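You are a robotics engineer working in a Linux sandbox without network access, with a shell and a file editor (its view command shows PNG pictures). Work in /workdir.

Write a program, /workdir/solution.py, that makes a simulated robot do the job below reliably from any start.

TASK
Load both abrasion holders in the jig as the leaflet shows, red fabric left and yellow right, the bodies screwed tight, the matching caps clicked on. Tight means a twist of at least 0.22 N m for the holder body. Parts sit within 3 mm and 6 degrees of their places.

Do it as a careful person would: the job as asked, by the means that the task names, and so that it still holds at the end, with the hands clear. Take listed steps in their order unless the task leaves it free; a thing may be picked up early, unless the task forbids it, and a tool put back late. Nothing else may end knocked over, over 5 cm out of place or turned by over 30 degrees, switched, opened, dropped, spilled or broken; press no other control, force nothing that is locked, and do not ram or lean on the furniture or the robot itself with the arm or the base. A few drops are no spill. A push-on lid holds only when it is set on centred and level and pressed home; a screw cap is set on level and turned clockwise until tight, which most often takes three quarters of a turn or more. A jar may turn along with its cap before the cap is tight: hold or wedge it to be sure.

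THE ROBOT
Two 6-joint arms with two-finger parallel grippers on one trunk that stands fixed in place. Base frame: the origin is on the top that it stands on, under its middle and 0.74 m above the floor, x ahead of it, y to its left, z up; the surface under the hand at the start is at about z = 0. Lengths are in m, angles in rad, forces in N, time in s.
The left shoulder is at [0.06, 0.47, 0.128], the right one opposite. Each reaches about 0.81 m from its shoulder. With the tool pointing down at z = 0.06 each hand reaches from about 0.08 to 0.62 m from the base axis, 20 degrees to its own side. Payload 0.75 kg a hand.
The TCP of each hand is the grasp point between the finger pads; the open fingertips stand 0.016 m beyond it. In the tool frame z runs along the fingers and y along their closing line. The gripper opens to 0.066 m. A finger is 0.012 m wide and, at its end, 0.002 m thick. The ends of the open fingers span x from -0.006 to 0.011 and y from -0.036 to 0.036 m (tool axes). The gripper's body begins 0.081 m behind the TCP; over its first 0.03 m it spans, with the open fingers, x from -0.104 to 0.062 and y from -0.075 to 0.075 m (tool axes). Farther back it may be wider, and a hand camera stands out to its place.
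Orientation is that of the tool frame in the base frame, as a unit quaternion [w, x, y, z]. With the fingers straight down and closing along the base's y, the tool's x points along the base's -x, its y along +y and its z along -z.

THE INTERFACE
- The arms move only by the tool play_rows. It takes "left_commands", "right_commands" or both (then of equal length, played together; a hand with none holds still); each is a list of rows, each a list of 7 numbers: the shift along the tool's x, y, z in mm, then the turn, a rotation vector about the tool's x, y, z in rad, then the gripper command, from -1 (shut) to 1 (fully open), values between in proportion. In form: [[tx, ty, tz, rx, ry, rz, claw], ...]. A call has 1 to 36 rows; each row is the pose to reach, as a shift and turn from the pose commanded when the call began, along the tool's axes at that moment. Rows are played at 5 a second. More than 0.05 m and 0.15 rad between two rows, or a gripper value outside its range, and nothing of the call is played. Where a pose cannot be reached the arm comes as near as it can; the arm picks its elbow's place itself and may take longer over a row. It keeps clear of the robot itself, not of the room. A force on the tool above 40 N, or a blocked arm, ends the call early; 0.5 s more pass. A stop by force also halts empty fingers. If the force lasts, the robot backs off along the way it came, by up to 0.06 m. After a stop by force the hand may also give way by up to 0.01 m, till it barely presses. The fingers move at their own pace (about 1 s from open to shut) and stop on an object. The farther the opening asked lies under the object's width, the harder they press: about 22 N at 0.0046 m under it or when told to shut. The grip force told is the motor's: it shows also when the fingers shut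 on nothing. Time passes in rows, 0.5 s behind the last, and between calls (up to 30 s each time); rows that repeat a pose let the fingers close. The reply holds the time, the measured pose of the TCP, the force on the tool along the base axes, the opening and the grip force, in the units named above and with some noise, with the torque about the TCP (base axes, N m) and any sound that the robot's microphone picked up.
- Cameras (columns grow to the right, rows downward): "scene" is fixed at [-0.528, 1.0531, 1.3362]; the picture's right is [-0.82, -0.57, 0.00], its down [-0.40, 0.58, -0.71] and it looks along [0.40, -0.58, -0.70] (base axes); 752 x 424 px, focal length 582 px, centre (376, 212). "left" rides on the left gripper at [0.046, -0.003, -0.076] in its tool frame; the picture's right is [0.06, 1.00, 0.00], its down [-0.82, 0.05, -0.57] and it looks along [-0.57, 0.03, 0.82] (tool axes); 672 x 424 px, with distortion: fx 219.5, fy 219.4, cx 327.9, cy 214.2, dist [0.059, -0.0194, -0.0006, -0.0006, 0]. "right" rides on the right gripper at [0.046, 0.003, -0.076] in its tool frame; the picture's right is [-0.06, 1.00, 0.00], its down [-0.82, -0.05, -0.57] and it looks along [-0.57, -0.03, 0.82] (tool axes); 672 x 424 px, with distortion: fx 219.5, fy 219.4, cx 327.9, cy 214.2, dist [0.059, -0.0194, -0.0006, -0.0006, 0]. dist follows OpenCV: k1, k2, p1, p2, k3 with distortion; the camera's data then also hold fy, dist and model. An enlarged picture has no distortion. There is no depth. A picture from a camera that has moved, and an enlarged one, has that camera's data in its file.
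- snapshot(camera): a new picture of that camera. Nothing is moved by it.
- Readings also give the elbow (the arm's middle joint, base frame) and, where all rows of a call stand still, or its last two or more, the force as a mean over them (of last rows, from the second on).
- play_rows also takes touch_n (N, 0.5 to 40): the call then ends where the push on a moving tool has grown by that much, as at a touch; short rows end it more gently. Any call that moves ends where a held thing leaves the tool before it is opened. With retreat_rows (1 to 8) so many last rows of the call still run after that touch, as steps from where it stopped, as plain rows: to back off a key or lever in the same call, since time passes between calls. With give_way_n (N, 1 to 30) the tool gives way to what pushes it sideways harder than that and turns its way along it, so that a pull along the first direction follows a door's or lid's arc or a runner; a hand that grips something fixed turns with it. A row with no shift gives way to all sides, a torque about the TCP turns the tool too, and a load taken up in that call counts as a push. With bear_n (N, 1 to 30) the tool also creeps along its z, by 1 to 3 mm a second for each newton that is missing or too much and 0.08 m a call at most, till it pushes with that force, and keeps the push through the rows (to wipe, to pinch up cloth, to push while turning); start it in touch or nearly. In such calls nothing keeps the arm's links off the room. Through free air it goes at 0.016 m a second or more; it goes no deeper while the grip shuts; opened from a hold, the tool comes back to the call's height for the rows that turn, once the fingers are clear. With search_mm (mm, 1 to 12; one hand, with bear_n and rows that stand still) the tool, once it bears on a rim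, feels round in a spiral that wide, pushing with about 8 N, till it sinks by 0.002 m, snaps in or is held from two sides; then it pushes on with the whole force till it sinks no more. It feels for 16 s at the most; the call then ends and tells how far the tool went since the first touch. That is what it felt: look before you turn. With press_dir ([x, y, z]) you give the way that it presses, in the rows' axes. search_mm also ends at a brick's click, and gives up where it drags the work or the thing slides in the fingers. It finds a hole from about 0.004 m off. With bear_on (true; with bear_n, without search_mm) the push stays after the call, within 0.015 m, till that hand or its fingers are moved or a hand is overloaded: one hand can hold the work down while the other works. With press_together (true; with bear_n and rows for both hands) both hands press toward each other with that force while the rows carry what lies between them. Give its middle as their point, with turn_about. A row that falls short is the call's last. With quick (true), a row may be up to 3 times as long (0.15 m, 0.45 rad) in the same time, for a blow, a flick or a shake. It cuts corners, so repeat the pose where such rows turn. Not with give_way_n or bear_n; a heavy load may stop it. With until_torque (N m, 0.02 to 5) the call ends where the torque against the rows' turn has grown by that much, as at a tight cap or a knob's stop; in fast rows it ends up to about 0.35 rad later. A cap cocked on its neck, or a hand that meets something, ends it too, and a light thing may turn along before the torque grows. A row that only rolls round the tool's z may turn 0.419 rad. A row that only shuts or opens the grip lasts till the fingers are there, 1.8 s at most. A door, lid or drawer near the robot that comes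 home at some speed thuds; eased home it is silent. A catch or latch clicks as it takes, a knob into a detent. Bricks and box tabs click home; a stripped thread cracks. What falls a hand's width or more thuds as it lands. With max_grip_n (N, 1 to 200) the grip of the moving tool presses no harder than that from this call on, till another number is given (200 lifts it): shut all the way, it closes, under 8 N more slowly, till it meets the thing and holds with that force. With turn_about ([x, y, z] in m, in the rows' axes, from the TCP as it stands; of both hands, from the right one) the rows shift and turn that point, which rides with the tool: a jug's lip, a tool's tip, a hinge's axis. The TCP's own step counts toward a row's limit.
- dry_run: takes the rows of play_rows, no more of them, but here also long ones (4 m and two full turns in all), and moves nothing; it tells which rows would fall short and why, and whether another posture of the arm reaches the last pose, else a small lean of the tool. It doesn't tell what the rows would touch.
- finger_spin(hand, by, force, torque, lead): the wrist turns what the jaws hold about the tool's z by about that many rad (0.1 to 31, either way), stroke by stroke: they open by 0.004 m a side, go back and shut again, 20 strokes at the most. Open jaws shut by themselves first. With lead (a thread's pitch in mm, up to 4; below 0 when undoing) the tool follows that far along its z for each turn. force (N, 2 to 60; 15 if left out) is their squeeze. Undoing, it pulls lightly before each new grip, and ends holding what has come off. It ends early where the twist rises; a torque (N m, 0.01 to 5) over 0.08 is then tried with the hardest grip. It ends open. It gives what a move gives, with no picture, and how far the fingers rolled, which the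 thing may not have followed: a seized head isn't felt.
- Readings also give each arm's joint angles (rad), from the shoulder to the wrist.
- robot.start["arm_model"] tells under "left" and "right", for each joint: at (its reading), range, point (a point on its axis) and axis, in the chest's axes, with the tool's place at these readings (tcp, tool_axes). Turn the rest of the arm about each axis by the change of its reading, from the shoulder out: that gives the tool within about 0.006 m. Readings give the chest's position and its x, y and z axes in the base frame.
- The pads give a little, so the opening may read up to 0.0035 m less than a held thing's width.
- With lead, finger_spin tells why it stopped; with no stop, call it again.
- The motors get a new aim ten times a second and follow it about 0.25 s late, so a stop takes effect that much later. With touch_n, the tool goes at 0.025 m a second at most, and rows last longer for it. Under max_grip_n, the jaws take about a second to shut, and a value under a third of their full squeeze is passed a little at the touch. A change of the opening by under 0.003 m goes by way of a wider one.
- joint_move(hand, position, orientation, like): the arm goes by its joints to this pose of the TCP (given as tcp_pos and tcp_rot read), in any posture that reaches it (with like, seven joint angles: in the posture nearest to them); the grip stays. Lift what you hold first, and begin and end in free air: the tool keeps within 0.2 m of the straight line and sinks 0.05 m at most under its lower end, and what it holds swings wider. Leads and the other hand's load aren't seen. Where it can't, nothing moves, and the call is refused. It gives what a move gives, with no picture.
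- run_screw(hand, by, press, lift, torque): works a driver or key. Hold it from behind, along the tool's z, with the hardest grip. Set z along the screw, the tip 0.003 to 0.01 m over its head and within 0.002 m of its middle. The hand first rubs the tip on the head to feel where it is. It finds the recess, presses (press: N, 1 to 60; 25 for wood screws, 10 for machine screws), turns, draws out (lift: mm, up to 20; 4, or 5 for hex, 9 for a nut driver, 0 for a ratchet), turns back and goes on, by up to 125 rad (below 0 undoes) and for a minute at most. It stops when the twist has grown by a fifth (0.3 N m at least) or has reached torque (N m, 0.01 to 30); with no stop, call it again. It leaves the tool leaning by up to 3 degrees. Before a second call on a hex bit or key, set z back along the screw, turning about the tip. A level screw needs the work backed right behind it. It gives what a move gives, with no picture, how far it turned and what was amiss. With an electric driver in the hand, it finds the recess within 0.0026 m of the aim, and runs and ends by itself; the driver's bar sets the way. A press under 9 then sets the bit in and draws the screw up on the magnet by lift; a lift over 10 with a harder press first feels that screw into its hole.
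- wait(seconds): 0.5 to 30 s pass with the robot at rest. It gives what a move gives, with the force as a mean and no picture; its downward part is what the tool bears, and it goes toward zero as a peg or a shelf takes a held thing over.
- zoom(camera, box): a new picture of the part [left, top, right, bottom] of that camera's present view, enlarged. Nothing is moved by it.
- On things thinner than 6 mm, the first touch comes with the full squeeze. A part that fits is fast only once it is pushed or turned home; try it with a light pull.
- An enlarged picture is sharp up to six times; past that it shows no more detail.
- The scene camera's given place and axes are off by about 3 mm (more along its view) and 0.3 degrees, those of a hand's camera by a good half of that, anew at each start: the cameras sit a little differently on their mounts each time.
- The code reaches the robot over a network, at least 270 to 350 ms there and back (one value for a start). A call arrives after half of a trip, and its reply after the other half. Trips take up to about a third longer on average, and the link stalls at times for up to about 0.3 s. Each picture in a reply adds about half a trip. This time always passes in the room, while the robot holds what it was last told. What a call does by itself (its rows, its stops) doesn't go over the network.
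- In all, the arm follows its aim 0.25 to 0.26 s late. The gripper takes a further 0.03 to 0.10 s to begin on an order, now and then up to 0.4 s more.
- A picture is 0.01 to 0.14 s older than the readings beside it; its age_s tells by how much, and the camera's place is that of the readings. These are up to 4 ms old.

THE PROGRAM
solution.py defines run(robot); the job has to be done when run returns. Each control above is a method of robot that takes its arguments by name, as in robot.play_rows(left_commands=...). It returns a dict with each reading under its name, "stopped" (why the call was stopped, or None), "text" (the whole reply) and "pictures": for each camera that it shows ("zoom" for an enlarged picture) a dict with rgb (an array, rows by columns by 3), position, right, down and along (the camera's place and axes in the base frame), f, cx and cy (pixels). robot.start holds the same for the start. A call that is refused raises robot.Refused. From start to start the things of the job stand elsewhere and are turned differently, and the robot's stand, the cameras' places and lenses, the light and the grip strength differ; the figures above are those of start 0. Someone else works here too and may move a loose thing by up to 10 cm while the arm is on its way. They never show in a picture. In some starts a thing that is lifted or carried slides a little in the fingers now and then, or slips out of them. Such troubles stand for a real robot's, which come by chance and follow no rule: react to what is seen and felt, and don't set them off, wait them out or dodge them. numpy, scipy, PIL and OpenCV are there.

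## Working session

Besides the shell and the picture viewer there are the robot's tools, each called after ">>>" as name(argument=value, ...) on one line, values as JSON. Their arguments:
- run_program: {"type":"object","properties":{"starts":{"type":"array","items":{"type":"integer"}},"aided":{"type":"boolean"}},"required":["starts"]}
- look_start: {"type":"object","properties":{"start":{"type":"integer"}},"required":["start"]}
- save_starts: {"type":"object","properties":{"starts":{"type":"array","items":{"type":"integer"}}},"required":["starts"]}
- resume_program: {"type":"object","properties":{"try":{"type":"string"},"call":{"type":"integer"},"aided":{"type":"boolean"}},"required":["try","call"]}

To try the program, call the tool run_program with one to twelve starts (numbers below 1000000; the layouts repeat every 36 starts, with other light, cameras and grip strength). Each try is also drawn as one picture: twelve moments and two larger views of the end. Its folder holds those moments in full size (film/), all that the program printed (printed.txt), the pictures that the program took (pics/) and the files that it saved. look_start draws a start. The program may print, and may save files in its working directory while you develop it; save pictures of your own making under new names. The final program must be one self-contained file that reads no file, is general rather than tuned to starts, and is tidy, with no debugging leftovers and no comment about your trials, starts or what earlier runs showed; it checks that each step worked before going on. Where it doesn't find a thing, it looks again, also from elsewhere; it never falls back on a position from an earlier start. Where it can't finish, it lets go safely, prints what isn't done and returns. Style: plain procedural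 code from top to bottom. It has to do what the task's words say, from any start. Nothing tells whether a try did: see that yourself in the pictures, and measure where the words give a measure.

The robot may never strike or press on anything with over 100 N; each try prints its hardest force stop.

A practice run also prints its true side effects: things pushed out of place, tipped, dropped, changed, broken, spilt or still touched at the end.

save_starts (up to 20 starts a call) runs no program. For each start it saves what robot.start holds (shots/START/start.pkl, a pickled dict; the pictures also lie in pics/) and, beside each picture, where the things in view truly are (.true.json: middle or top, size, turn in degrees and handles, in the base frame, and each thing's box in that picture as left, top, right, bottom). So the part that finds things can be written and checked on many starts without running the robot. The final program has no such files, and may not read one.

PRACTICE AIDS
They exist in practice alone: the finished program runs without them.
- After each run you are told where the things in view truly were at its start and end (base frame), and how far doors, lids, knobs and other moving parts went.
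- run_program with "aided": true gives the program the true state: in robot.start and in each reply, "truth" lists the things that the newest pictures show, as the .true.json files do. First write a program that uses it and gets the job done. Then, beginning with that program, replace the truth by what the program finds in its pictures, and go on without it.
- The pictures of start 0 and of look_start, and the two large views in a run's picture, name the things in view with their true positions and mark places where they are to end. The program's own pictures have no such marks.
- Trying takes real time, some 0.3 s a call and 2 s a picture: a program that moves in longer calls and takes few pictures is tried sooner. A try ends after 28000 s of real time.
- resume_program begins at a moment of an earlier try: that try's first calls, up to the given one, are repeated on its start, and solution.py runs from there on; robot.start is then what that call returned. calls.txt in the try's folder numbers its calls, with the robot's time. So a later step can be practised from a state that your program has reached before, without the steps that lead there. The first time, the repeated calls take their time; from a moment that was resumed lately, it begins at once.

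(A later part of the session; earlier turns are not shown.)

```bash
cd /workdir/dev; cat p2c.py
```

```text
# ---------------------------------------------------------------- finding things

TABLE = (-0.08, 0.62, -0.6, 0.6)            # the part of the table that is searched: x from, to, y from, to
RACK = 0.10                                 # the rack behind the middle of the jig
RACK_TOP = 0.005
PEDESTALS = (0.165, 0.095, -0.095, -0.165)  # along the rack
PEDESTAL_RADIUS, PEDESTAL_TOP = 0.012, 0.019
SOCKETS = (0.026, -0.026)
LEAFLET = np.array([0.21, 0.12, 0.27])      # half its width, how far its top leans back, its height
# What each thing looks like from above: kind, colour, level of its widest face, and the rings
# (from radius, to radius) that do and do not show that colour.
LOOKS = {
    "nut": ("nut", "yellow", 0.007, (0.016, 0.023), [(0, 0.007), (0.034, 0.04)]),
    "red fabric": ("fabric", "red", 0.002, (0, 0.016), [(0.023, 0.028)]),
    "yellow fabric": ("fabric", "yellow", 0.002, (0, 0.016), [(0.023, 0.028)]),
    "foam": ("foam", "pale", 0.004, (0, 0.016), [(0.023, 0.028)]),
    "insert": ("insert", "pale", 0.006, (0.007, 0.016), [(0.022, 0.026)]),
    "body": ("body", "black", 0.015, (0.013, 0.024), [(0.032, 0.038)]),
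    "weight": ("weight", "pale", 0.024, (0.017, 0.024), [(0.03, 0.035)]),
    "red cap": ("cap", "red", 0.011, (0, 0.007), [(0.014, 0.018)]),
    "yellow cap": ("cap", "yellow", 0.011, (0, 0.007), [(0.014, 0.018)]),
}


def ring_kernel(ring, cell):
    steps = np.arange(-int(ring[1] / cell), int(ring[1] / cell) + 1) * cell
    distance = np.hypot(*np.meshgrid(steps, steps))
    kernel = ((distance >= ring[0]) & (distance <= ring[1])).astype(np.float32)
    return kernel / kernel.sum()


def leaflet_points(leaflet, across, up):
    """Points of the leaflet's face; across runs from -1 to 1 and up from 0 to 1."""
    x, y, yaw = leaflet
    local = np.stack(np.broadcast_arrays(up * LEAFLET[1], across * LEAFLET[0], up * LEAFLET[2]), -1)
    return [x, y, 0] + local @ turn(UP * yaw).T


def find_leaflet(views, jig):
    """Middle and heading of the leaflet's foot: a long pale edge behind the rack. None if there is none."""
    area, cell = (jig[0] + RACK - 0.1, 0.8, -0.5, 0.5), 0.004
    pale = seen = 1e-6
    for view in views:
        prepare(view)
        pale = pale + ground_map(view, view.colours["pale"] * (1 - view.hidden), 0, area, cell)
        seen = seen + ground_map(view, 1 - view.hidden, 0, area, cell)
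    pale = (pale / seen - 0.5) * (seen > 0.5)
    length = int(2 * LEAFLET[0] / cell)
    kernel = np.zeros((9, length + 12), np.float32)
    kernel[:4], kernel[5:, 6:-6], kernel[5:7, :4], kernel[5:7, -4:] = -1, 1, -4, -4
    best = (0.45, None)
    for yaw in np.arange(-0.45, 0.46, 0.015):
        spin = cv2.getRotationMatrix2D((pale.shape[1] / 2, pale.shape[0] / 2), np.degrees(yaw), 1)
        score = cv2.filter2D(cv2.warpAffine(pale, spin, pale.shape[::-1], flags=cv2.INTER_LINEAR | cv2.WARP_INVERSE_MAP),
                             -1, kernel / np.abs(kernel).sum() * 2)
        row, column = np.unravel_index(score.argmax(), score.shape)
        if score[row, column] > best[0]:
            y, x = spin @ [column, row, 1] * cell
            best = (score[row, column], np.array([area[0] + x, area[2] + y, yaw]))
    note('   leaflet', best[0], best[1] * 1000 if best[1] is not None else None)  #dbg
    return best[1]


def cover(view, shapes):
    """Where these shapes, each given by its corners, hide the view."""
    mask = np.zeros(view.rgb.shape[:2], np.float32)
    for shape in shapes:
        local = (shape - view.p) @ view.R
        shape = shape[local[:, 2] > 0.3 * np.linalg.norm(local, axis=1)]
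        if len(shape) > 2:
            cv2.fillConvexPoly(mask, cv2.convexHull(project(view, shape).astype(np.int32)), 1)
    return mask


def tiers(part):
    """A part as a stack of cylinders: radius and height of each."""
    section = SECTIONS[part.kind]
    return [(radius(part.kind) if r == section[:, 0].max() else r, section[section[:, 0] >= r, 1].max())
            for r in np.unique(section[section[:, 0] > 0.004, 0])]


def part_shapes(parts):
    angles = np.linspace(0, 2 * np.pi, 16, endpoint=False)
    return [part.p + np.concatenate([np.c_[r * np.cos(angles), r * np.sin(angles), np.full(16, z)] for z in (0, up)]) @ part.R.T
            for part in parts for r, up in tiers(part)]


def open_mat(job, view):
    """Where the view is not hidden by the fingers and their load, the leaflet or the parts that are off the mat."""
    shapes = part_shapes([part for part in job.parts if part.place in ("jig", "rack", "loose")] + view.load)
    if job.leaflet is not None:
        across, up = np.meshgrid(np.linspace(-1.02, 1.02, 12), np.linspace(0, 1.05, 8))
        shapes.append(leaflet_points(job.leaflet, across, up).reshape(-1, 3))
    return (1 - view.hidden) * (1 - cover(view, shapes))


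def is_on_mat(job, p, r):
    """Whether a thing of radius r can lie on the mat there."""
    x, y = p[:2] - job.jig[:2]
    gaps = [np.hypot(max(abs(x + 0.005) - 0.045, 0), max(abs(y) - 0.095, 0)),
            np.hypot(max(abs(x) - 0.011, 0), max(abs(y) - 0.118, 0)),
            np.hypot(max(abs(x - RACK) - 0.02, 0), max(abs(y) - 0.185, 0)),
            np.linalg.norm(p[:2] - trunk(job)) - 0.05]
    gaps += [np.linalg.norm(p[:2] - shoulder(hand)) - 0.095 for hand in job.hands]
    return min(gaps) > 0.6 * r


def sightings(job, view, names, middle, reach):
    """Things round middle that look like one of these names and stand on the mat, each with a score."""
    prepare(view)
    mask, cell, found = open_mat(job, view), 0.002, []
    area = (max(TABLE[0], middle[0] - reach), min(TABLE[1], middle[0] + reach),
            max(TABLE[2], middle[1] - reach), min(TABLE[3], middle[1] + reach))
    for name in names:
        kind, colour, level, inside, outsides = LOOKS[name]
        shown = ground_map(view, np.dstack([view.colours[colour] * mask, mask]), level, area, cell)
        score, free = cv2.filter2D(shown, -1, ring_kernel(inside, cell)).transpose(2, 0, 1)
        for ring in outsides:
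            share, known = cv2.filter2D(shown, -1, ring_kernel(ring, cell)).transpose(2, 0, 1)
            score = score - share - 0.5 * np.maximum(1 - known - 0.2, 0)
        score = cv2.GaussianBlur(score * (free > 0.85), (0, 0), 1.0)
        for _ in range(8):
            row, column = np.unravel_index(score.argmax(), score.shape)
            likeness, p = score[row, column], np.array([area[0] + row * cell, area[2] + column * cell, 0])
            if likeness < 0.4:
                break
            cv2.circle(score, (int(column), int(row)), 12, 0, -1)
            if is_on_mat(job, p, radius(kind)):
                seen = fit_standing(view, placed(kind, p), 0.005)
                seen.name, seen.place, seen.score = name, "mat", likeness + 1.5 * seen.support - 1.3
                seen.likeness = likeness  #dbg
                found.append(seen)
    return found


def fit_standing(view, part, search):
    """Fit a part that stands upright on a known level."""
    return fit_part([view], placed(part.kind, part.p), np.array([0.01, 0.01, 0.001, 0, 0, 0.02]), search)


def tally(found, wanted):
    """The parts that the sightings bear out best: as many of each name as are wanted, and none in another's room."""
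    def gap(a, b):
        return np.linalg.norm((a.p - b.p)[:2])

    found, parts = [seen for seen in found if seen.score > 0], []
    for seen in found:
        seen.votes = sum(other.score for other in found if other.name == seen.name and gap(seen, other) < 0.01)
    # An insert also passes for a foam disc, so these are given out last.
    for seen in sorted(found, key=lambda seen: (seen.name == "foam", -seen.votes - seen.score)):
        if seen.votes > 0.45 and sum(part.name == seen.name for part in parts) < wanted.count(seen.name) \
                and all(gap(seen, part) > 0.8 * (radius(seen.kind) + radius(part.kind)) for part in parts):
            parts.append(seen)
    return parts


def disc_poses():
    """The ways a disc can lie on its pedestal or lean against it: its foot from the pedestal's, and its axes."""
    steps = np.arange(-0.012, 0.0121, 0.002)
    poses = [([x, y, PEDESTAL_TOP], np.eye(3)) for x in steps for y in steps if np.hypot(x, y) < 0.0125]
    for angle in np.arange(0, 2 * np.pi, np.pi / 18):
        outward = np.array([np.cos(angle), np.sin(angle), 0])
        for tilt in np.radians(np.arange(23, 64, 4)):
            for ground in (RACK_TOP, 0.0):
                edge = outward * (PEDESTAL_RADIUS + (PEDESTAL_TOP - ground) / np.tan(tilt)) + UP * ground
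                R = turn(np.cross(UP, outward) * tilt)
                if (abs(edge[0]) < 0.02) == (ground > 0):
                    poses.append((edge - R @ outward * radius("fabric"), R))
    return np.array([p for p, _ in poses]), np.array([R for _, R in poses])


DISC_FEET, DISC_AXES = disc_poses()


def disc_on_rack(views, name, pedestal):
    """The pose at this pedestal that best matches the disc's colour in the views, with a score."""
    kind, colour = LOOKS[name][:2]
    angles = np.linspace(0, 2 * np.pi, 16, endpoint=False)
    rings = np.concatenate([np.c_[r * np.cos(angles), r * np.sin(angles), np.full(16, z * height(kind))]
                            for r, z in ((0.009, 1), (0.017, 1), (0.022, 0.5))])
    points = pedestal + DISC_FEET[:, None] + rings @ DISC_AXES.transpose(0, 2, 1)
    shown = free = 0.0
    for view in views:
        prepare(view)
        near = (0.2 / np.linalg.norm(pedestal - view.p)) ** 2
        pixels = project(view, points)
        shown = shown + near * sample(view.colours[colour] * (1 - view.hidden), pixels)
        free = free + near * sample(1 - view.hidden, pixels)
    share = shown / (free + 0.02)
    scores = share[:, :32].mean(1) - share[:, 32:].mean(1)
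    disc = placed(kind, pedestal + DISC_FEET[scores.argmax()], DISC_AXES[scores.argmax()])
    disc.name, disc.place, disc.score, disc.pedestal = name, "rack", scores.max(), pedestal
    return disc


def rack_parts(job, views, wanted):
    """The wanted discs and spindles that the views show in the rack."""
    parts, names = [], {name for name in wanted if name.endswith(("fabric", "foam"))}
    for y in PEDESTALS if names else ():
        disc = max((disc_on_rack(views, name, job.jig + [RACK, y, 0]) for name in names), key=lambda disc: disc.score)
        note('   disc', disc.name, disc.score, (disc.p - disc.pedestal) * 1000, disc.R[:, 2])  #dbg
        if disc.score > 0.4:
            parts.append(disc)
    for y in SOCKETS if "spindle" in wanted else ():
        spindle = placed("spindle", job.jig + [RACK, y, RACK_TOP])
        spindle.name, spindle.place = "spindle", "rack"
        spread = np.array([0.002, 0.002, 0, 0, 0, 0])
        if any(fit_part([view], spindle, spread, 0.002, floor=0.03).support > 0.6 for view in views):
            parts.append(spindle)
    return parts


def trunk(job):
    return np.mean([hand.calibration[8:10] for hand in job.hands], 0)
```

```bash
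cd /workdir/dev; cat p3a.py
```

```text
# ---------------------------------------------------------------- keeping clear

CRUISE = 0.05                   # fingertips and loads cross the table at least this high, over any loose part
# Distances from the fingertips at which the gripper is cut into slices: fingers, body, wrist.
SLICES = np.array([0, 3, 6, 10, 15, 21, 28, 36, 46, 58, 72, 88, 110, 135, 170, 260]) / 1000


def posts(job, without=None):
    """Everything that stands on the table as upright cylinders: rows of x, y, radius and top."""
    rows = [[*trunk(job), 0.06, 0.04], [*(trunk(job) - [0.01, 0]), 0.035, 0.6]]
    for hand in job.hands:
        rows += [[*shoulder(hand), r, top] for r, top in ((0.105, 0.02), (0.07, 0.09), (0.05, 0.15))]
    for y in np.linspace(-0.085, 0.085, 18):
        rows += [[*(job.jig[:2] + [x, y]), 0.01, 0.0123] for x in (-0.04, -0.017, 0.006, 0.03)]
    rows += [[*(job.jig[:2] + [0, y]), 0.014, 0.007] for y in (-0.106, 0.106)]
    rows += [[*(job.jig[:2] + [RACK, y]), 0.02, RACK_TOP] for y in np.linspace(-0.17, 0.17, 30)]
    rows += [[*(job.jig[:2] + [RACK, y]), PEDESTAL_RADIUS, PEDESTAL_TOP] for y in PEDESTALS]
    rows += [[*(job.jig[:2] + [RACK, y]), 0.012, 0.026] for y in SOCKETS]
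    if job.leaflet is not None:
        face = leaflet_points(job.leaflet, *np.meshgrid(np.linspace(-1, 1, 28), np.linspace(0, 1, 12)))
        rows += [[x + 0.007, y, 0.011, z + 0.012] for x, y, z in face.reshape(-1, 3)]
    for part in job.parts:
        if part.place != "hand" and part is not without:
            slant = np.hypot(*part.R[:2, 2])
            for r, up in tiers(part):
                for along in np.linspace(up, 0, 1 + int(up * slant / 0.005)):
                    x, y, z = part.p + part.R[:, 2] * along
                    rows.append([x, y, r, z + r * slant])
    return np.array(rows)


def corners(part):
    return np.concatenate(part_shapes([part]))


def in_world(held, p, R):
    return placed(held.kind, p + R @ held.p, R @ held.R)


def clearance(obstacles, p, R, opening, held=None, shut=0.0):
    """Least distance of the gripper, and of what it holds, from the posts and the table.

    The fingers take up the room between the openings shut and opening.
    """
    low, high = SLICES[:-1, None], SLICES[1:, None]
    fingers, body = high < 0.09, high < 0.18
    back = np.where(fingers, np.minimum(0.002 + 0.45 * high, 0.04), np.where(body, 0.104, 0.05))
    front = np.where(fingers, np.minimum(0.011 + 0.3 * high, 0.04), np.where(body, 0.065, 0.05))
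    outer = np.where(fingers, np.minimum(opening / 2 + 0.003 + 0.42 * high, 0.075), np.where(body, 0.075, 0.05))
    strips = (front + back) * np.linspace(0, 1, 5) - back
    x = np.stack([strips[:, :-1], strips[:, 1:]] * 2)
    behind = np.stack([low, low, high, high]) - TIP
    cos, sin = np.cos(leaning(R)), np.sin(leaning(R))
    along, level = x * cos + behind * sin, p[2] + (behind * cos - x * sin).min(0)
    obstacles = obstacles[(np.abs(obstacles[:, :2] - p[:2]).max(1) < 0.3) | (obstacles[:, 3] > 0.5)]
    u, v = ((obstacles[:, :2] - p[:2]) @ downward(heading(R))[:2, :2]).T[..., None, None]
    aside = np.hypot(np.clip(u, along.min(0), along.max(0)) - u, np.clip(abs(v), fingers * shut / 2, outer) - abs(v))
    gap = min(np.maximum(aside - obstacles[:, 2, None, None], level - obstacles[:, 3, None, None]).min(), level[6:].min())
    if held is not None:
        load = corners(in_world(held, p, R))
        middle = (load.max(0) + load.min(0))[:2] / 2
        aside = np.linalg.norm(obstacles[:, :2] - middle, axis=1) - np.linalg.norm(load[:, :2] - middle, axis=1).max()
        gap = min(gap, np.maximum(aside - obstacles[:, 2] - 0.005, load[:, 2].min() - obstacles[:, 3]).min())
    return gap


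def cruising_level(hand):
    return CRUISE + max(TIP, corners(hand.held)[:, 2].max() if hand.load else 0)


def plan_route(job, hand, p, R):
    """Poses that lead over the obstacles to above p, as low as is safe. The tool leans only at the ends."""
    start, axes = aimed_pose(hand)
    first, last = unwrapped(hand, start, axes), unwrapped(hand, p, R)
    obstacles, held = posts(job), hand.held if hand.load else None
    setting_out, arriving = ([(at, downward(yaw, lean * share)) for share in np.linspace(1, 0, int(abs(lean) / 0.13) + 2)[:-1]]
                             for at, yaw, lean in ((start, first, leaning(axes)), (p, last, leaning(R))))
    hubs = [np.array([x, y * hand.side, 0]) for x, y in ((0.27, 0.25), (0.2, 0.15), (0.33, 0.38), (0.2, 0.3), (0.3, 0.1))]
    detours = [[(hub, first + (last - first) * share)] for share in (0.5, 0, 1) for hub in hubs]
    best = (-0.008, None)
    for via in [[]] + detours:
        bends = [(start, first), *via, (p, last)]
        crossing = [(a + (b - a) * s, u + (v - u) * s) for (a, u), (b, v) in zip(bends, bends[1:])
                    for s in np.linspace(0, 1, int(max(np.linalg.norm((b - a)[:2]) / 0.027, abs(v - u) / 0.125)) + 2)]
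        if not all(can_stand(hand, at * [1, 1, 0], downward(u)) and abs(u - bearing(hand, at)) < 2.9 for at, u in crossing[1:]):
            continue
        stations = setting_out + [(at, downward(u)) for at, u in crossing] + arriving[::-1]
        margins = [min(0.006 + 0.3 * min(np.linalg.norm((at - end)[:2]) for end in (start, p)), 0.022) for at, _ in stations]
        for level in np.arange(max(min(start[2], p[2]), cruising_level(hand)), 0.28, 0.01):
            route = [(np.r_[at[:2], min(level, ceiling(hand, at, axes) + 0.003)], axes) for at, axes in stations]
            spare = min(clearance(obstacles, *station, hand.opening, held) - margin for station, margin in zip(route, margins))
            if spare >= 0:
                return route
            if spare > best[0] + 0.001:
                best = (spare, route)
    note('   tight route', best[0] * 1000)  #dbg
    if best[1] is None:
        raise Trouble(f"the {hand.name} arm finds no free way")
    return best[1]


def travel(job, hand, p, R, exact=True):
    """Rise, cross over the obstacles and come down to p."""
    make_way(job, hand)
    anchor(hand)
    route = plan_route(job, hand, p, R)
    poses = [aimed_pose(hand)]
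    for i, (at, axes) in enumerate(route):
        # What is higher than the route at either end sinks to it, or rises from it, on a slope.
        high = max(poses[0][0][2] - 0.015 * i, p[2] - 0.015 * (len(route) - 1 - i))
        at = np.r_[at[:2], max(at[2], min(high, ceiling(hand, at, axes)))]
        poses += line(hand, *poses[-1], at, axes, 0.018 if i == 0 else 0.04)
    poses += line(hand, *poses[-1], p + UP * 0.008 * (poses[-1][0][2] > p[2] + 0.008), R, 0.025)
    aims = aims_for(hand, poses[1:])
    if exact:
        settle(hand, p, R, 0.003, 3, lead=aims)
    else:
        drive(hand, aims + aims[-1:] * 2)


def park(job, hand):
    hand.trim, job.working = np.zeros(3), hand
    travel(job, hand, np.array([0.27, 0.42 * hand.side, 0.17]), downward(-0.3 * hand.side), exact=False)
    job.working = None


def make_way(job, hand):
    """Only one arm at a time is over the middle of the table."""
    if job.working is not None and job.working is not hand:
        park(job, job.working)
    job.working = hand


# ---------------------------------------------------------------- calibrating and searching

def find_jig(job):
    for x, y in ((0.27, 0.1), (0.2, 0.18), (0.33, 0.2)):
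        for hand in job.hands:
            move(hand, np.array([x, y * hand.side, 0.22]), downward(0), 0.04)
            job.jig = spot_jig(look(hand))
            if job.jig is not None:
                job.working = hand
                return
            move(hand, np.array([0.27, 0.42 * hand.side, 0.2]), downward(0), 0.04)
    raise Trouble("the jig was not found")


def calibrate(job, hand):
    """Look at the jig from several poses and fit the arm's calibration to what is seen."""
    make_way(job, hand)
    mounted, views = False, []
    for x, y, z, yaw in ((0, 0.09, 0.15, 0), (0, 0.07, 0.075, 0), (0, 0.05, 0.075, -1.4), (-0.02, 0.14, 0.12, -1.3),
                         (0, 0.12, 0.22, 0.3), (-0.06, 0.08, 0.12, -0.6), (0, 0.1, 0.12, 0.6), (0, 0.16, 0.18, -1.0)):
        p = job.jig + [x, y * hand.side, z]
        while p[2] > ceiling(hand, p) - 0.02:
            p[1] += 0.01 * hand.side
        move(hand, p, downward(yaw * hand.side), 0.04)
        view = look(hand)
        mounted = mounted or calibrate_mount(hand, view)
        view.p, view.R = camera_pose(hand, view.q)
        seen = fit_jig(view, job.jig, (8, 5, 3, 2), np.array([0.01] * 3 + [0.03] * 3)) if len(hand.views) > 1 else None
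        seen = seen or rough_jig_fit(view, job.jig)
        views.append(view)
        if seen is not None:
            hand.views.append(seen)
            recalibrate(hand)
        if mounted and len(hand.views) >= 5:
            break
    if len(hand.views) < 3:
        raise Trouble(f"the {hand.name} camera does not make out the jig")
    for view in views:
        (view.p, view.R), view.tool = camera_pose(hand, view.q), true_pose(hand, view.q)
    return [views[0], views[-1]]


def survey_views(job, hand, places):
    views = []
    hand.trim, hand.opening = np.zeros(3), 0.0
    for x, y, z, yaw in places:
        p = np.array([x, y * hand.side, z])
        p[2] = min(z, ceiling(hand, p) - 0.005)
        if job.leaflet is None:
            make_way(job, hand)
            move(hand, p, downward(yaw * hand.side), 0.04)
        else:
            travel(job, hand, p, downward(yaw * hand.side), exact=False)
        views.append(look(hand))
    return views


# Poses (x, y, z, heading) from which the left camera searches its half of the table; the right one mirrors them.
SURVEYS = ([(0.08, 0.22, 0.27, 0), (0.2, 0.24, 0.27, -0.6), (0.3, 0.28, 0.27, 0), (0.43, 0.28, 0.27, 0)],
           [(0.36, 0.1, 0.2, -0.8), (0.2, 0.08, 0.2, -1.5), (0.1, 0.25, 0.2, -1.6), (0.22, 0.36, 0.2, 1.2),
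            (0.36, 0.36, 0.2, 1.0), (0.42, 0.25, 0.22, -1.0)])


def survey(job, views=()):
    """Find all parts that are not in the jig yet, looking from more places if some are missing."""
    views, found, searched = list(views), [], 0
    before = [part for part in job.parts if part.place not in ("jig", "loose")]
    known = [part for part in job.parts if part.place in ("jig", "loose")]
    wanted = without([name for holder in job.holders for name in holder.names], known)
    for places in SURVEYS:
        for hand in sorted(job.hands, key=lambda hand: hand is not job.working):
            views += survey_views(job, hand, places)
        if job.leaflet is None:
            job.leaflet = find_leaflet(views, job.jig)
        job.parts = known + rack_parts(job, views, wanted)
        loose = without(wanted, job.parts[len(known):])
        for view in views[searched:]:
            found += sightings(job, view, set(loose) & set(LOOKS), view.p, 0.06 + 1.05 * view.p[2])
        searched = len(views)
        job.parts += tally(found, loose)
        note('survey', len(job.parts), [(p.name, *(p.p[:2] * 1000).astype(int).tolist(), round(float(getattr(p, 'votes', 0)), 1)) for p in job.parts if p.place == 'mat'])  #dbg
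        missing = without(wanted, job.parts[len(known):])
        if not missing:
            return
    for name in missing:
        search_table(job, views, name, before)


def without(names, parts):
    names = list(names)
    for part in parts:
        if part.name in names:
            names.remove(part.name)
    return names


def search_table(job, views, name, before):
    """Search the views for a part that neither stands on the mat nor lies in the rack, first where one has gone."""
    part = placed(LOOKS[name][0] if name in LOOKS else name, np.zeros(3))
    part.name, part.place = name, "lost"
    gone = [old.p for old in before if old.name == name
            and all(np.linalg.norm(old.p - new.p) > 0.01 for new in job.parts if new.name == name)]
    tiles = [np.array([x, y, 0.0]) for x in (0.06, 0.26, 0.46) for y in np.linspace(-0.5, 0.5, 6)]
    for middle in gone + sorted(tiles, key=lambda tile: np.linalg.norm(tile - (gone + [job.jig])[0])):
        nearest = sorted(views, key=lambda view: np.linalg.norm((view.p + 0.25 * view.p[2] * view.R[:, 2] - middle)[:2]))
        seen = spot_part(job, nearest[:3], part, posts(job), middle, 0.11)
        if seen and seen.score > 0.4 and look_into(job, part, seen):
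            job.parts.append(part)
            return


def views_of(job, spot, level, size=None):
    """Pictures of a spot from three sides, from this level or as low as is safe; enlarged if its size is given."""
    hand = max(job.hands, key=lambda hand: min(ceiling(hand, spot), 0.2) + 0.03 * (hand is job.working))
    make_way(job, hand)
    views, obstacles = [], posts(job)
    for aside in (-1.1, 0.0, 1.1):
        R = downward(bearing(hand, spot) + aside)
        x, y = (spot + R[:, 0] * (0.02 if size else 0.035))[:2]
        highest = ceiling(hand, np.array([x, y, 0]))
        places = [np.array([x, y, z]) for z in np.arange(min(level, highest - 0.005), highest, 0.01) if z > CRUISE + TIP]
        places = [p for p in places if can_stand(hand, p, R) and clearance(obstacles, p, R, OPEN) > 0.02]
        if places:
            hand.trim, hand.opening = np.zeros(3), OPEN if size else 0.0
            travel(job, hand, places[0], R, exact=False)
            view = look_at_jig(job, hand)
            views.append(look_closely(hand, spot, size) if size else view)
    LOG.append(dict(kind='find', views=[v.index for v in views], spot=spot, size=size, job=pickle.dumps(SimpleNamespace(jig=job.jig, parts=job.parts, obstacles=obstacles))))  #dbg
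    return views


def look_into(job, part, seen):
    """Look closely at what may be the part; if it is, take over its pose. Returns whether it is."""
    part.p, part.R = seen.p, seen.R
    middle = centre(seen)
    views = views_of(job, middle, middle[2] + 0.06, 0.012 + max(radius(part.kind), height(part.kind) / 2))
    seen = spot_part(job, views, part, posts(job, part), middle, 0.012) if views else None
    if seen is None or seen.score < 0.4:
        return False
    part.p, part.R, part.place = seen.p, seen.R, "loose"
    if part.kind in ("fabric", "foam", "weight") and seen.R[2, 2] < 0:
        part.p, part.R = seen.p + seen.R[:, 2] * height(part.kind), seen.R * [1, -1, -1]
    if part.name in LOOKS and part.R[2, 2] > 0.995 and part.p[2] < 0.003 and is_on_mat(job, part.p, radius(part.kind)):
        part.p[2], part.R, part.place = 0.0, turn(UP * np.arctan2(part.R[1, 0], part.R[0, 0])), "mat"
    note('found', part.name, part.place, centre(part) * 1000, part.R[:, 2], [(t['centre'], t['tilt']) for t in getattr(job.hands[0].robot, 'truth', []) if part.kind in t['name'] and np.hypot(*(np.array(t['centre'][:2]) - part.p[:2])) < 0.15])  #dbg
    return True


def find_again(job, part):
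    """Search for a part round where it was last. Returns whether it was found."""
    middle = centre(part)
    views = views_of(job, middle, 0.15)
    seen = spot_part(job, views, part, posts(job, part), middle, 0.12) if views else None
    return seen is not None and seen.score > 0.3 and look_into(job, part, seen)


def look_at_jig(job, hand):
    """A picture whose pose, and with it the arm's, is set right by the jig if that is near."""
    view = look(hand)
    if np.linalg.norm((view.tool[0] - job.jig)[:2]) < 0.2:
        covered = cover(view, part_shapes([part for part in job.parts if part.place not in ("hand", "lost")] + view.load))
        seen = fit_jig(view, job.jig, (4, 2, 2), np.array([0.001] * 3 + [0.003] * 3), covered=covered)
        if seen is not None:
            tip = view.tool[0] + view.tool[1][:, 2] * TIP
            change = seen.p + seen.R @ view.R.T @ (tip - view.p) - tip
            hand.trim = hand.trim + change
            view.p, view.tool = view.p + change, pose(hand)
            note('   trim', hand.trim * 1000)  #dbg
    return view


def check_surroundings(job, view, middle):
    """Make sure that nothing has been put down near middle since the table was searched."""
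    on_mat = [part for part in job.parts if part.place == "mat"]
    names = [part.name for part in on_mat]
    for seen in tally(sightings(job, view, set(names), middle, 0.12), names):
        if seen.score > 0.6 and all(np.linalg.norm((seen.p - part.p)[:2]) > 0.012 + 0.5 * radius(part.kind)
                                    for part in job.parts):
            note('   surprise', view.index, seen.name, seen.p * 1000, seen.score)  #dbg
            raise Trouble(f"a {seen.name} has been moved")
```

```bash
cd /workdir/dev; cat p3b.py
```

```text
# ---------------------------------------------------------------- gripping and setting down

# How each kind is held: fingertips above its foot, width there, opening to go round it, place along the tool's x.
GRIPS = {kind: SimpleNamespace(tips=tips, width=width, opening=opening, x=x) for kind, (tips, width, opening, x) in {
    "nut": (0.0095, 0.0436, 0.06, 0.004),
    "fabric": (-0.0012, 0.038, 0.054, 0.0045),
    "foam": (-0.0004, 0.038, 0.054, 0.0045),
    "insert": (0.0095, 0.012, 0.028, 0.004),
    "body": (0.005, 0.052, 0.066, 0.001),
    "spindle": (0.068, 0.01, 0.026, 0.003),
    "weight": (0.006, 0.052, 0.066, 0.003),
    "cap": (0.003, 0.018, 0.034, 0.004),
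}.items()}
DISCS = ("fabric", "foam")


def tilt(part):
    return np.arccos(np.clip(part.R[2, 2], -1, 1))


def is_leaning(part):
    return tilt(part) > 0.2


def top(part):
    return part.p[2] + part.R[2, 2] * height(part.kind) + radius(part.kind) * np.sin(tilt(part))


def grip_place(part, yaw):
    tips = -0.004 if is_leaning(part) else GRIPS[part.kind].tips
    return part.p + UP * (tips + TIP) - downward(yaw)[:, 0] * GRIPS[part.kind].x


def hover_place(part, yaw):
    """Where the open hand looks at a part before it grips it."""
    return np.r_[grip_place(part, yaw)[:2], max(top(part) + 0.012, CRUISE) + TIP]


def plan_grip(hand, part, obstacles, rise=0.0, preferred=None):
    """How this hand best gets round a part where it stands: its room and heading, or None if it cannot reach."""
    preferred = bearing(hand, part.p) if preferred is None else preferred
    headings = np.arange(-2.97, 3, np.pi / 18)
    if is_leaning(part):
        headings = np.arctan2(part.R[1, 2], part.R[0, 2]) + np.arange(-1, 2) * np.pi
    plans = []
    for yaw in headings:
        if can_stand(hand, hover_place(part, yaw) + UP * rise, yaw):
            room = clearance(obstacles, grip_place(part, yaw), yaw, GRIPS[part.kind].opening, None, GRIPS[part.kind].width)
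            shunned = sum(abs(yaw - failed) < 0.5 for failed in getattr(part, "failed_headings", ()))
            plans.append(SimpleNamespace(hand=hand, yaw=yaw, room=room,
                                         merit=min(room, 0.012) - 0.002 * abs(yaw - preferred) - 0.005 * shunned))
    return max(plans, key=lambda plan: plan.merit, default=None)


def in_tool(part, p, R):
    return placed(part.kind, (part.p - p) @ R, R.T @ part.R)


def load_pose(hand):
    p, R = pose(hand)
    return placed(hand.held.kind, p + R @ hand.held.p, R @ hand.held.R)


def locate(job, view, part):
    """Find where exactly a part is, from close above it. Returns how far that is from where it was thought to be."""
    if part.kind == "spindle":
        seen = fit_part(view, part, np.array([0.001, 0.001, 0, 0.02, 0.02, 0]), 0.003, floor=0.03)
    elif part.place == "rack":
        seen = disc_on_rack([view], part.name, part.pedestal)
        loose = 0.06 if is_leaning(seen) else 0
        seen = fit_part(view, seen, np.array([0.004, 0.004, 0.0005 + loose / 60, loose, loose, 0]), 0.003)
    else:
        seen = fit_standing(view, placed(part.kind, part.p), 0.009)
    note('   seen', view.index, part.name, seen.support, (seen.p - part.p) * 1000, seen.R[:, 2])  #dbg
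    if seen.support < 0.45:
        job.doubts.append(view)
        raise Trouble(f"the {part.name} is not where it was")
    shift = np.linalg.norm(seen.p - part.p) + 0.03 * np.linalg.norm(seen.R[:, 2] - part.R[:, 2])
    part.p, part.R = seen.p, seen.R
    return shift


def check_grip(hand, kind):
    if not -0.0038 < hand.width - GRIPS[kind].width < 0.0015:
        raise Trouble(f"the {hand.name} hand does not hold the {kind}")


def pick(job, hand, part):
    """Look at a part from above, grip it and lift it."""
    make_way(job, hand)
    hand.trim, hand.opening = np.zeros(3), GRIPS[part.kind].opening
    for attempt in range(3):
        plan = plan_grip(hand, part, posts(job, part))
        if plan is None:
            raise Trouble(f"the {part.name} is out of reach")
        yaw = plan.yaw
        note('pick', hand.name, part.name, part.p * 1000, 'yaw', yaw, 'room', plan.room * 1000, 't', hand.reply['t'])  #dbg
        part.failed_headings = [*getattr(part, "failed_headings", ()), yaw]
        travel(job, hand, hover_place(part, yaw), yaw)
        view = look_at_jig(job, hand)
        if locate(job, view, part) < 0.007:
            break
        part.failed_headings.pop()
    if job.wary:
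        check_surroundings(job, view, part.p)
    if is_leaning(part):
        yaw += wrap(np.arctan2(part.R[1, 2], part.R[0, 2]) - yaw, np.pi)
    goal, R = grip_place(part, yaw), downward(yaw)
    near = goal + UP * (0.028 if part.kind == "spindle" else 0.006)
    over = np.r_[goal[:2], max(near[2], top(part) + TIP + 0.008)]
    if over[2] > near[2] + 0.001:
        settle(hand, over, R, 0.002, 3, aims_for(hand, line(*aimed_pose(hand), over + UP * 0.008, R, 0.015)))
    settle(hand, near, R, 0.0012, 4, aims_for(hand, line(*aimed_pose(hand), near + UP * 0.008, R, 0.012)))
    on_mat = part.kind in DISCS and part.place == "mat"
    move(hand, goal - UP * 0.0015 * on_mat, R, 0.008)
    note('   lower', (pose(hand)[0] - goal) * 1000)  #dbg
    if pose(hand)[0][2] > goal[2] + 0.003:
        raise Trouble(f"the fingers do not get round the {part.name}")
    set_opening(hand, 0.0)
    note('   gripped', part.name, hand.width * 1000, hand.reply[hand.name + '_grip_force'], (pose(hand)[0] - goal) * 1000)  #dbg
    check_grip(hand, part.kind)
    hand.load, hand.held, part.place = part, in_tool(part, *pose(hand)), "hand"
    hand.held.p[1] = 0
    move(hand, goal + UP * (0.032 if part.kind == "spindle" else 0.025), R, 0.008)
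    check_grip(hand, part.kind)
    part.failed_headings = []


def measure_load(hand):
    """Find how the part sits in the fingers. It may have slid since it was gripped."""
    check_grip(hand, hand.held.kind)
    expected, kind = load_pose(hand), hand.held.kind
    view = look_closely(hand, expected.p + expected.R[:, 2] * height(kind) / 2, np.hypot(radius(kind), height(kind) / 3))
    p, R = pose(hand)
    options = dict(axes=R[:, [0, 2, 1]], pivot=p + R[:, 2] * TIP)
    spin = 0.06 if kind == "nut" else 0
    close = fit_part(view, expected, np.array([0.0015, 0.0006, 0.0003, 0.01, spin, 0.015]), 0.002, **options)
    loose = fit_part(view, expected, np.array([0.005, 0.005, 0.0003, 0.01, spin, 0.08]), 0.008, **options)
    seen = loose if loose.support > close.support + 0.08 else close
    note('   held', view.index, kind, close.support, close.x * 1000, loose.support, loose.x * 1000)  #dbg
    if seen.support < 0.35:
        return False
    hand.held = in_tool(seen, p, R)
    return True


def tool_for(hand, foot, yaw):
    """The tool's pose that stands the held part upright with its foot there."""
    R = downward(yaw)
    lean = np.cross(R @ hand.held.R[:, 2], UP)
    if 0.02 < np.linalg.norm(lean) < 0.2:
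        R = turn(lean) @ R
    return foot - R @ hand.held.p, R


def let_go(hand, place):
    """Open the fingers and rise clear of the part."""
    part = hand.load
    at = load_pose(hand)
    part.p, part.R, part.place = at.p, at.R, place
    hand.load = None
    set_opening(hand, GRIPS[part.kind].opening)
    p, R = aimed_pose(hand)
    clear = np.r_[p[:2], min(max(top(part) + 0.016, CRUISE) + TIP, ceiling(hand, p) + 0.01)]
    move(hand, clear, downward(heading(R)), 0.012)


def set_down(job, hand, spot, yaw):
    """Stand the held part on the mat."""
    part = hand.load
    note('set down', hand.name, part.name, spot * 1000, 'yaw', yaw, 't', hand.reply['t'])  #dbg
    p, R = tool_for(hand, spot, yaw)
    travel(job, hand, np.r_[p[:2], CRUISE + load_size(hand)[1]], yaw)
    view = look_at_jig(job, hand)
    if job.wary:
        check_surroundings(job, view, spot)
    measure_load(hand)
    p, R = tool_for(hand, spot, yaw)
    p[2] = load_size(hand)[1]
    settle(hand, p + UP * 0.008, R, 0.002, 3, aims_for(hand, line(*aimed_pose(hand), p + UP * 0.016, R, 0.012)))
    move(hand, p - UP * 0.0025, R, 0.006)
    note('   down', (pose(hand)[0] - p) * 1000)  #dbg
    let_go(hand, "mat")
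    part.p[2], part.R = 0.0, turn(UP * np.arctan2(part.R[1, 0], part.R[0, 0]))


def plan_stopover(job, part, giver, takers, obstacles):
    """A free spot on the mat where the giver can set the part down and one of the takers can grip it again."""
    now = posts(job, part)
    best = None
    spots = [np.array([x, y, 0.0]) for x in np.arange(0.08, 0.36, 0.0125) for y in np.arange(-0.3, 0.301, 0.0125)]
    gaps = [(np.linalg.norm(now[:, :2] - spot[:2], axis=1) - now[:, 2]).min() - radius(part.kind) for spot in spots]
    for taker in takers:
        usable = [(min(gap, 0.035) - 0.03 * np.linalg.norm(spot - job.jig), spot) for gap, spot in zip(gaps, spots)
                  if gap > 0.006 and min(ceiling(giver, spot), ceiling(taker, spot)) > CRUISE + 0.035]
        for _, spot in sorted(usable, key=lambda entry: -entry[0])[:40:2]:
            there = placed(part.kind, spot)
            give, take = plan_grip(giver, there, now, 0.012), plan_grip(taker, there, obstacles)
            if give and take and (best is None or min(give.merit, take.merit) > best.merit + 0.001):
                best = SimpleNamespace(spot=spot, yaw=give.yaw, merit=min(give.merit, take.merit),
                                       room=min(give.room, take.room))
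            if best and best.merit > 0.01:
                return best
    if best is None or best.room < -0.002:
        raise Trouble(f"there is no free spot for the {part.name}")
    return best


def fetch(job, part, takers):
    """Get the part into one of the takers' hands, by way of the mat if need be. Returns that hand."""
    for _ in range(4):
        plans = [plan for plan in (plan_grip(hand, part, posts(job, part)) for hand in job.hands) if plan]
        if not plans or max(plan.room for plan in plans) < -0.005:
            raise Trouble(f"the {part.name} cannot be gripped where it is")
        hand = max(plans, key=lambda plan: plan.merit + 0.008 * (plan.hand in takers)
                   + 0.01 * min(ceiling(plan.hand, part.p), 0.2)).hand
        pick(job, hand, part)
        if hand in takers and not is_leaning(load_pose(hand)):
            return hand
        stopover = plan_stopover(job, part, hand, takers, posts(job, part))
        set_down(job, hand, stopover.spot, stopover.yaw)
    raise Trouble(f"the {part.name} does not get to a hand that reaches the jig")


# ---------------------------------------------------------------- building a holder

# Height of each kind's foot when it is set in, and of the rim or tip that it has to pass on the way there.
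SEATS = {"nut": (0.008, 0.0123), "fabric": (0.0105, 0.022), "foam": (0.0125, 0.022), "insert": (0.0162, 0.022),
         "body": (0.021, 0.0345), "spindle": (0.038, 0.0575), "weight": (0.092, 0.13), "cap": (0.12, 0.13)}
BODY_TIGHT = 0.0165             # the body's foot when it is screwed home
TIGHT = 0.34                    # twist that the body is given, N m


def plan_seating(job, hand, holder, kind):
    """How this hand best sets a part of this kind into the holder, or None if it cannot reach."""
    seat, entry = SEATS[kind]
    part = placed(kind, np.r_[holder.axis, entry if kind in DISCS else seat])
    obstacles = posts(job)
    obstacles = obstacles[np.linalg.norm(obstacles[:, :2] - holder.axis, axis=1) > 0.045]
    rise = entry + 0.016 - part.p[2] + grip_place(part, 0)[2] - hover_place(part, 0)[2]
    return plan_grip(hand, part, obstacles, max(rise, 0.004), -0.8 * holder.side)


def nut_heading(hand, yaw):
    """The heading nearest to yaw at which a held nut's flats match the pocket's."""
    if hand.held.kind != "nut":
        return yaw
    axes = downward(yaw) @ hand.held.R
    return yaw - wrap(np.arctan2(axes[1, 0], axes[0, 0]), np.pi / 3)


def line_up(job, hand, foot, yaw):
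    """Bring the held part to rest with its foot there, checked in pictures. Returns the heading."""
    for attempt in range(3):
        look_at_jig(job, hand)
        if not measure_load(hand):
            raise Trouble(f"the {hand.load.name} does not show in the fingers as it should")
        if attempt and np.linalg.norm((load_pose(hand).p - foot)[:2]) < 0.0006 + 0.0002 * attempt:
            break
        yaw = nut_heading(hand, yaw)
        settle(hand, *tool_for(hand, foot, yaw), 0.0006, point=hand.held.p)
    note('   lined up', (load_pose(hand).p - foot) * 1000)  #dbg
    return yaw


def press_to(hand, foot, yaw, tolerance):
    """Lower the held part gently until its foot is there. Returns whether it got there."""
    for beyond in (0.0025, 0.005):
        move(hand, *tool_for(hand, foot - UP * beyond, yaw), 0.006)
        note('   pressed', (load_pose(hand).p - foot) * 1000, np.array(hand.reply[hand.name + '_force']))  #dbg
        if load_pose(hand).p[2] < foot[2] + tolerance:
            return True
    return False


def set_in(job, hand, holder):
    """Set the held part into its holder and let go of it once it is seated."""
    kind = hand.load.kind
    seat, entry = SEATS[kind]
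    yaw = nut_heading(hand, plan_seating(job, hand, holder, kind).yaw)
    note('set in', hand.name, hand.load.name, holder.side, 'yaw', yaw, 't', hand.reply['t'])  #dbg
    travel(job, hand, tool_for(hand, np.r_[holder.axis, entry + 0.016], yaw)[0], yaw)
    for shift in ((0, 0), (0, 0), (1, 0), (-1, 0), (0, 1), (0, -1)):
        axis = holder.axis + np.array(shift) * 0.0012
        yaw = line_up(job, hand, np.r_[axis, entry + 0.004], yaw)
        if kind in DISCS:
            rest = entry + max(TIP - hand.held.p[2], 0)
            move(hand, *tool_for(hand, np.r_[axis, rest], yaw), 0.006)
            note('   over the nut', (load_pose(hand).p - np.r_[axis, entry]) * 1000)  #dbg
            break
        if kind == "body":
            settle(hand, *tool_for(hand, np.r_[axis, seat + 0.005], yaw), 0.0006, point=hand.held.p)
        hand.heard = ""
        entered = entry - seat < 0.008 or kind == "body" or press_to(hand, np.r_[axis, entry - 0.005], yaw, 0.002)
        if entered and press_to(hand, np.r_[axis, seat], yaw, 0.002):
            break
        move(hand, *tool_for(hand, np.r_[axis, entry + 0.012], yaw), 0.008)
    else:
        raise Trouble(f"the {hand.load.name} does not go in")
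    if kind == "cap":
        for beyond in (0.004, 0.006, 0.008, 0.011):
            if "snap" not in hand.heard:
                move(hand, *tool_for(hand, np.r_[axis, seat - beyond], yaw), 0.006)
    let_go(hand, "jig")


def feel_height(hand, axis, level):
    """Press the closed fingertips lightly on something that should reach up to level. Returns their height."""
    R = downward(heading(aimed_pose(hand)[1]))
    p = np.r_[axis, level + TIP] - R[:, 0] * 0.0045
    set_opening(hand, 0.0)
    settle(hand, p + UP * 0.012, R, 0.002, 3, aims_for(hand, line(*aimed_pose(hand), p + UP * 0.02, R, 0.012)))
    move(hand, p - UP * 0.0035, R, 0.005)
    reached = pose(hand)[0][2] - TIP
    move(hand, np.r_[p[:2], max(level + 0.016, CRUISE) + TIP], R, 0.012)
    return reached


def roll(hand, by, step, **options):
    """Turn the tool clockwise, as seen from above, by its last joint alone. Returns why it was stopped, or None."""
    change, count = np.r_[np.zeros(5), -by], int(np.ceil(abs(by) / step)) or 1
    hand.aim = hand.aim + change
    commands = [hand.command + change * (i + 1) / count for i in range(count)]
    return play(hand, commands + commands[-1:], **options)


def screw_tight(job, hand, holder):
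    """Screw the body down, stroke by stroke, until its twist is well above what is asked."""
    grip, turned, tight = np.r_[holder.axis, 0.025 + TIP], 0.0, False
    hand.opening = OPEN
    move(hand, grip + UP * 0.03, aimed_pose(hand)[1], 0.012)
    for _ in range(7):
        roll(hand, hand.aim[5] - 2.5, 0.14)
        R = downward(heading(aimed_pose(hand)[1]))
        settle(hand, grip, R, 0.0007, 5, aims_for(hand, line(*aimed_pose(hand), grip + UP * 0.008, R, 0.012)))
        set_opening(hand, 0.0)
        check_grip(hand, "body")
        move(hand, grip - UP * 0.002, R)
        begun = hand.q[5]
        stopped = roll(hand, 4.8, 0.14, until_torque=0.15)
        turned += begun - hand.q[5]
        note('   stroke', turned, stopped, hand.torque, (pose(hand)[0] - grip) * 1000)  #dbg
        if stopped:
            twists = []  #dbg
            for _ in range(14):
                roll(hand, 0.02, 0.02)
                twists.append(hand.torque)  #dbg
                tight = hand.torque > TIGHT + 0.06
                if tight:
                    break
            note('   twist', np.array(twists))  #dbg
            roll(hand, hand.command[5] - hand.q[5], 0.1)
        set_opening(hand, OPEN)
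        if tight:
            break
    move(hand, np.r_[holder.axis, 0.075 + TIP], aimed_pose(hand)[1], 0.012)
    roll(hand, hand.aim[5] - (-0.8 * holder.side - bearing(hand, grip)), 0.14)
    if not tight:
        raise Trouble("the body does not get tight")


def inspect(job, hand, holder, part):
    """Check in a picture that the part sits in its place, and learn where exactly the next one has to go."""
    seat = BODY_TIGHT if part.kind == "body" else SEATS[part.kind][0]
    view = look_at_jig(job, hand)
    hidden = dict(others=holder.parts, floor=0.0123)
    expected = placed(part.kind, np.r_[holder.axis, seat])
    spin = 0.04 if part.kind == "nut" else 0
    seen = fit_part(view, expected, np.array([0.001, 0.001, 0, 0, 0, spin]), 0.002, **hidden)
    free = fit_part(view, expected, np.array([0.003, 0.003, 0.003, 0.05, 0.05, spin]), 0.004, **hidden)
    note('   inspect', view.index, part.name, seen.support, seen.x * 1000, free.support, free.x * 1000)  #dbg
    note('   truth', [(t['name'], t['centre'][:2], t['foot_top_z'], t['tilt']) for t in getattr(hand.robot, 'truth', []) if np.hypot(*(np.array(t['centre'][:2]) - holder.axis)) < 0.035 and abs(t['foot_top_z'][0] - seat) < 0.012 and part.name.split()[-1] in t['name']])  #dbg
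    part.p, part.R = seen.p, seen.R
    if part.kind in ("nut", "body"):
        holder.axis = seen.p[:2]
    if part.kind in ("spindle", "weight"):
        spindle = part if part.kind == "spindle" else holder.parts[-1]
        view = look_closely(hand, spindle.p + UP * 0.085, 0.015)
        others = [other for other in (*holder.parts, part) if other is not spindle]
        seen = fit_part(view, spindle, np.array([0.002, 0.002, 0, 0, 0, 0]), 0.003, others, floor=0.11)
        note('   spindle top', view.index, seen.support, seen.x * 1000)  #dbg
        if seen.support > 0.4:
            holder.axis = seen.p[:2]


def install(job, holder, name):
    """Put the next part into the holder."""
    candidates = [part for part in job.parts if part.name == name and part.place != "jig"]
    if not candidates:
        raise Trouble(f"no {name} was found")
    part = max(candidates, key=lambda part: part.p[1] * holder.side)
    takers = [hand for hand in job.hands if plan_seating(job, hand, holder, part.kind)]
    if not takers:
        raise Trouble("the jig is out of reach")
    hand = fetch(job, part, takers)
    set_in(job, hand, holder)
    if part.kind in DISCS:
        level = SEATS[part.kind][0] + height(part.kind)
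        felt = feel_height(hand, holder.axis, level)
        note('   felt', (felt - level) * 1000)  #dbg
    if part.kind == "body":
        screw_tight(job, hand, holder)
    inspect(job, hand, holder, part)
    holder.parts.append(part)


def clear_the_jig(job):
    """Move aside any weight or cap that the gripper would not get at once the spindles stand in the holders."""
    for part in [part for part in job.parts if part.place == "mat"]:
        later = np.concatenate([posts(job, part)] + [[[*holder.axis, 0.011, 0.136], [*holder.axis, 0.028, 0.116]]
                                                     for holder in job.holders])
        plans = [plan for plan in (plan_grip(hand, part, later) for hand in job.hands) if plan]
        if all(plan.room < 0.002 for plan in plans):
            hand = fetch(job, part, job.hands)
            stopover = plan_stopover(job, part, hand, [hand], later)
            set_down(job, hand, stopover.spot, stopover.yaw)


def make_safe(job):
    """After a mishap: stand what is still held on the mat, or open the fingers, and rise."""
    hand = job.working
    if hand is None:
        return
    part, job.wary = hand.load, False
    if part is not None and hand.width > GRIPS[part.kind].width - 0.005:
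        stopover = plan_stopover(job, part, hand, [hand], posts(job, part))
        set_down(job, hand, stopover.spot, stopover.yaw)
        return
    hand.load = None
    p, R = pose(hand)
    set_opening(hand, min(max(hand.opening, hand.width + 0.012), OPEN))
    move(hand, np.r_[p[:2], min(p[2] + 0.05, max(ceiling(hand, p), p[2]))], downward(heading(R)), 0.012)


def persist(job, step, *arguments):
    """Do a step; if it goes wrong, search the table anew and try again."""
    for attempt in range(4):
        job.wary = attempt < 2
        try:
            return step(job, *arguments)
        except Trouble as trouble:
            note('!! trouble', trouble)  #dbg
            if attempt == 3:
                raise
            make_safe(job)
            survey(job, job.doubts)
            job.doubts = []


def new_job(robot):
    job = SimpleNamespace(hands=[new_hand(robot, name) for name in ("left", "right")], jig=None, leaflet=None,
                          parts=[], holders=[], working=None, doubts=[], wary=True)
    for side, colour in ((1, "red"), (-1, "yellow")):
        names = ["nut", colour + " fabric", "foam", "insert", "body", "spindle", "weight", colour + " cap"]
        job.holders.append(SimpleNamespace(side=side, colour=colour, names=names, parts=[], axis=None))
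    return job


def get_ready(job):
    for hand in job.hands:
        anchor(hand)
        move(hand, np.array([0.27, 0.42 * hand.side, 0.2]), downward(0), 0.04)
    find_jig(job)
    for holder in job.holders:
        holder.axis = job.jig[:2] + [0, POCKET * holder.side]
    views = []
    for hand in sorted(job.hands, key=lambda hand: hand is not job.working):
        views += calibrate(job, hand)
    survey(job, views)


def run(robot):
    robot = Counting(robot)  #dbg
    job = new_job(robot)
    if RESUME: job = restore(robot, RESUME)  #dbg
    try:
        if not RESUME:  #dbg-if
            get_ready(job)
        for step in range(8):
            if step > STOP: break  #dbg
            if step == 5:
                persist(job, clear_the_jig)
            for holder in job.holders:
                if len(holder.parts) > step: continue  #dbg
                checkpoint(job, holder.names[step])  #dbg
                persist(job, install, holder, holder.names[step])
        for hand in job.hands:
            park(job, hand)
    except (Trouble, robot.Refused) as trouble:
        print("Stopped:", trouble)
    finally:  #dbg
        print('t', robot.t, [len(h.parts) for h in job.holders], [t[11:75] for t in TEXT if t.startswith('!!')][:6]); dump(robot)  #dbg
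```

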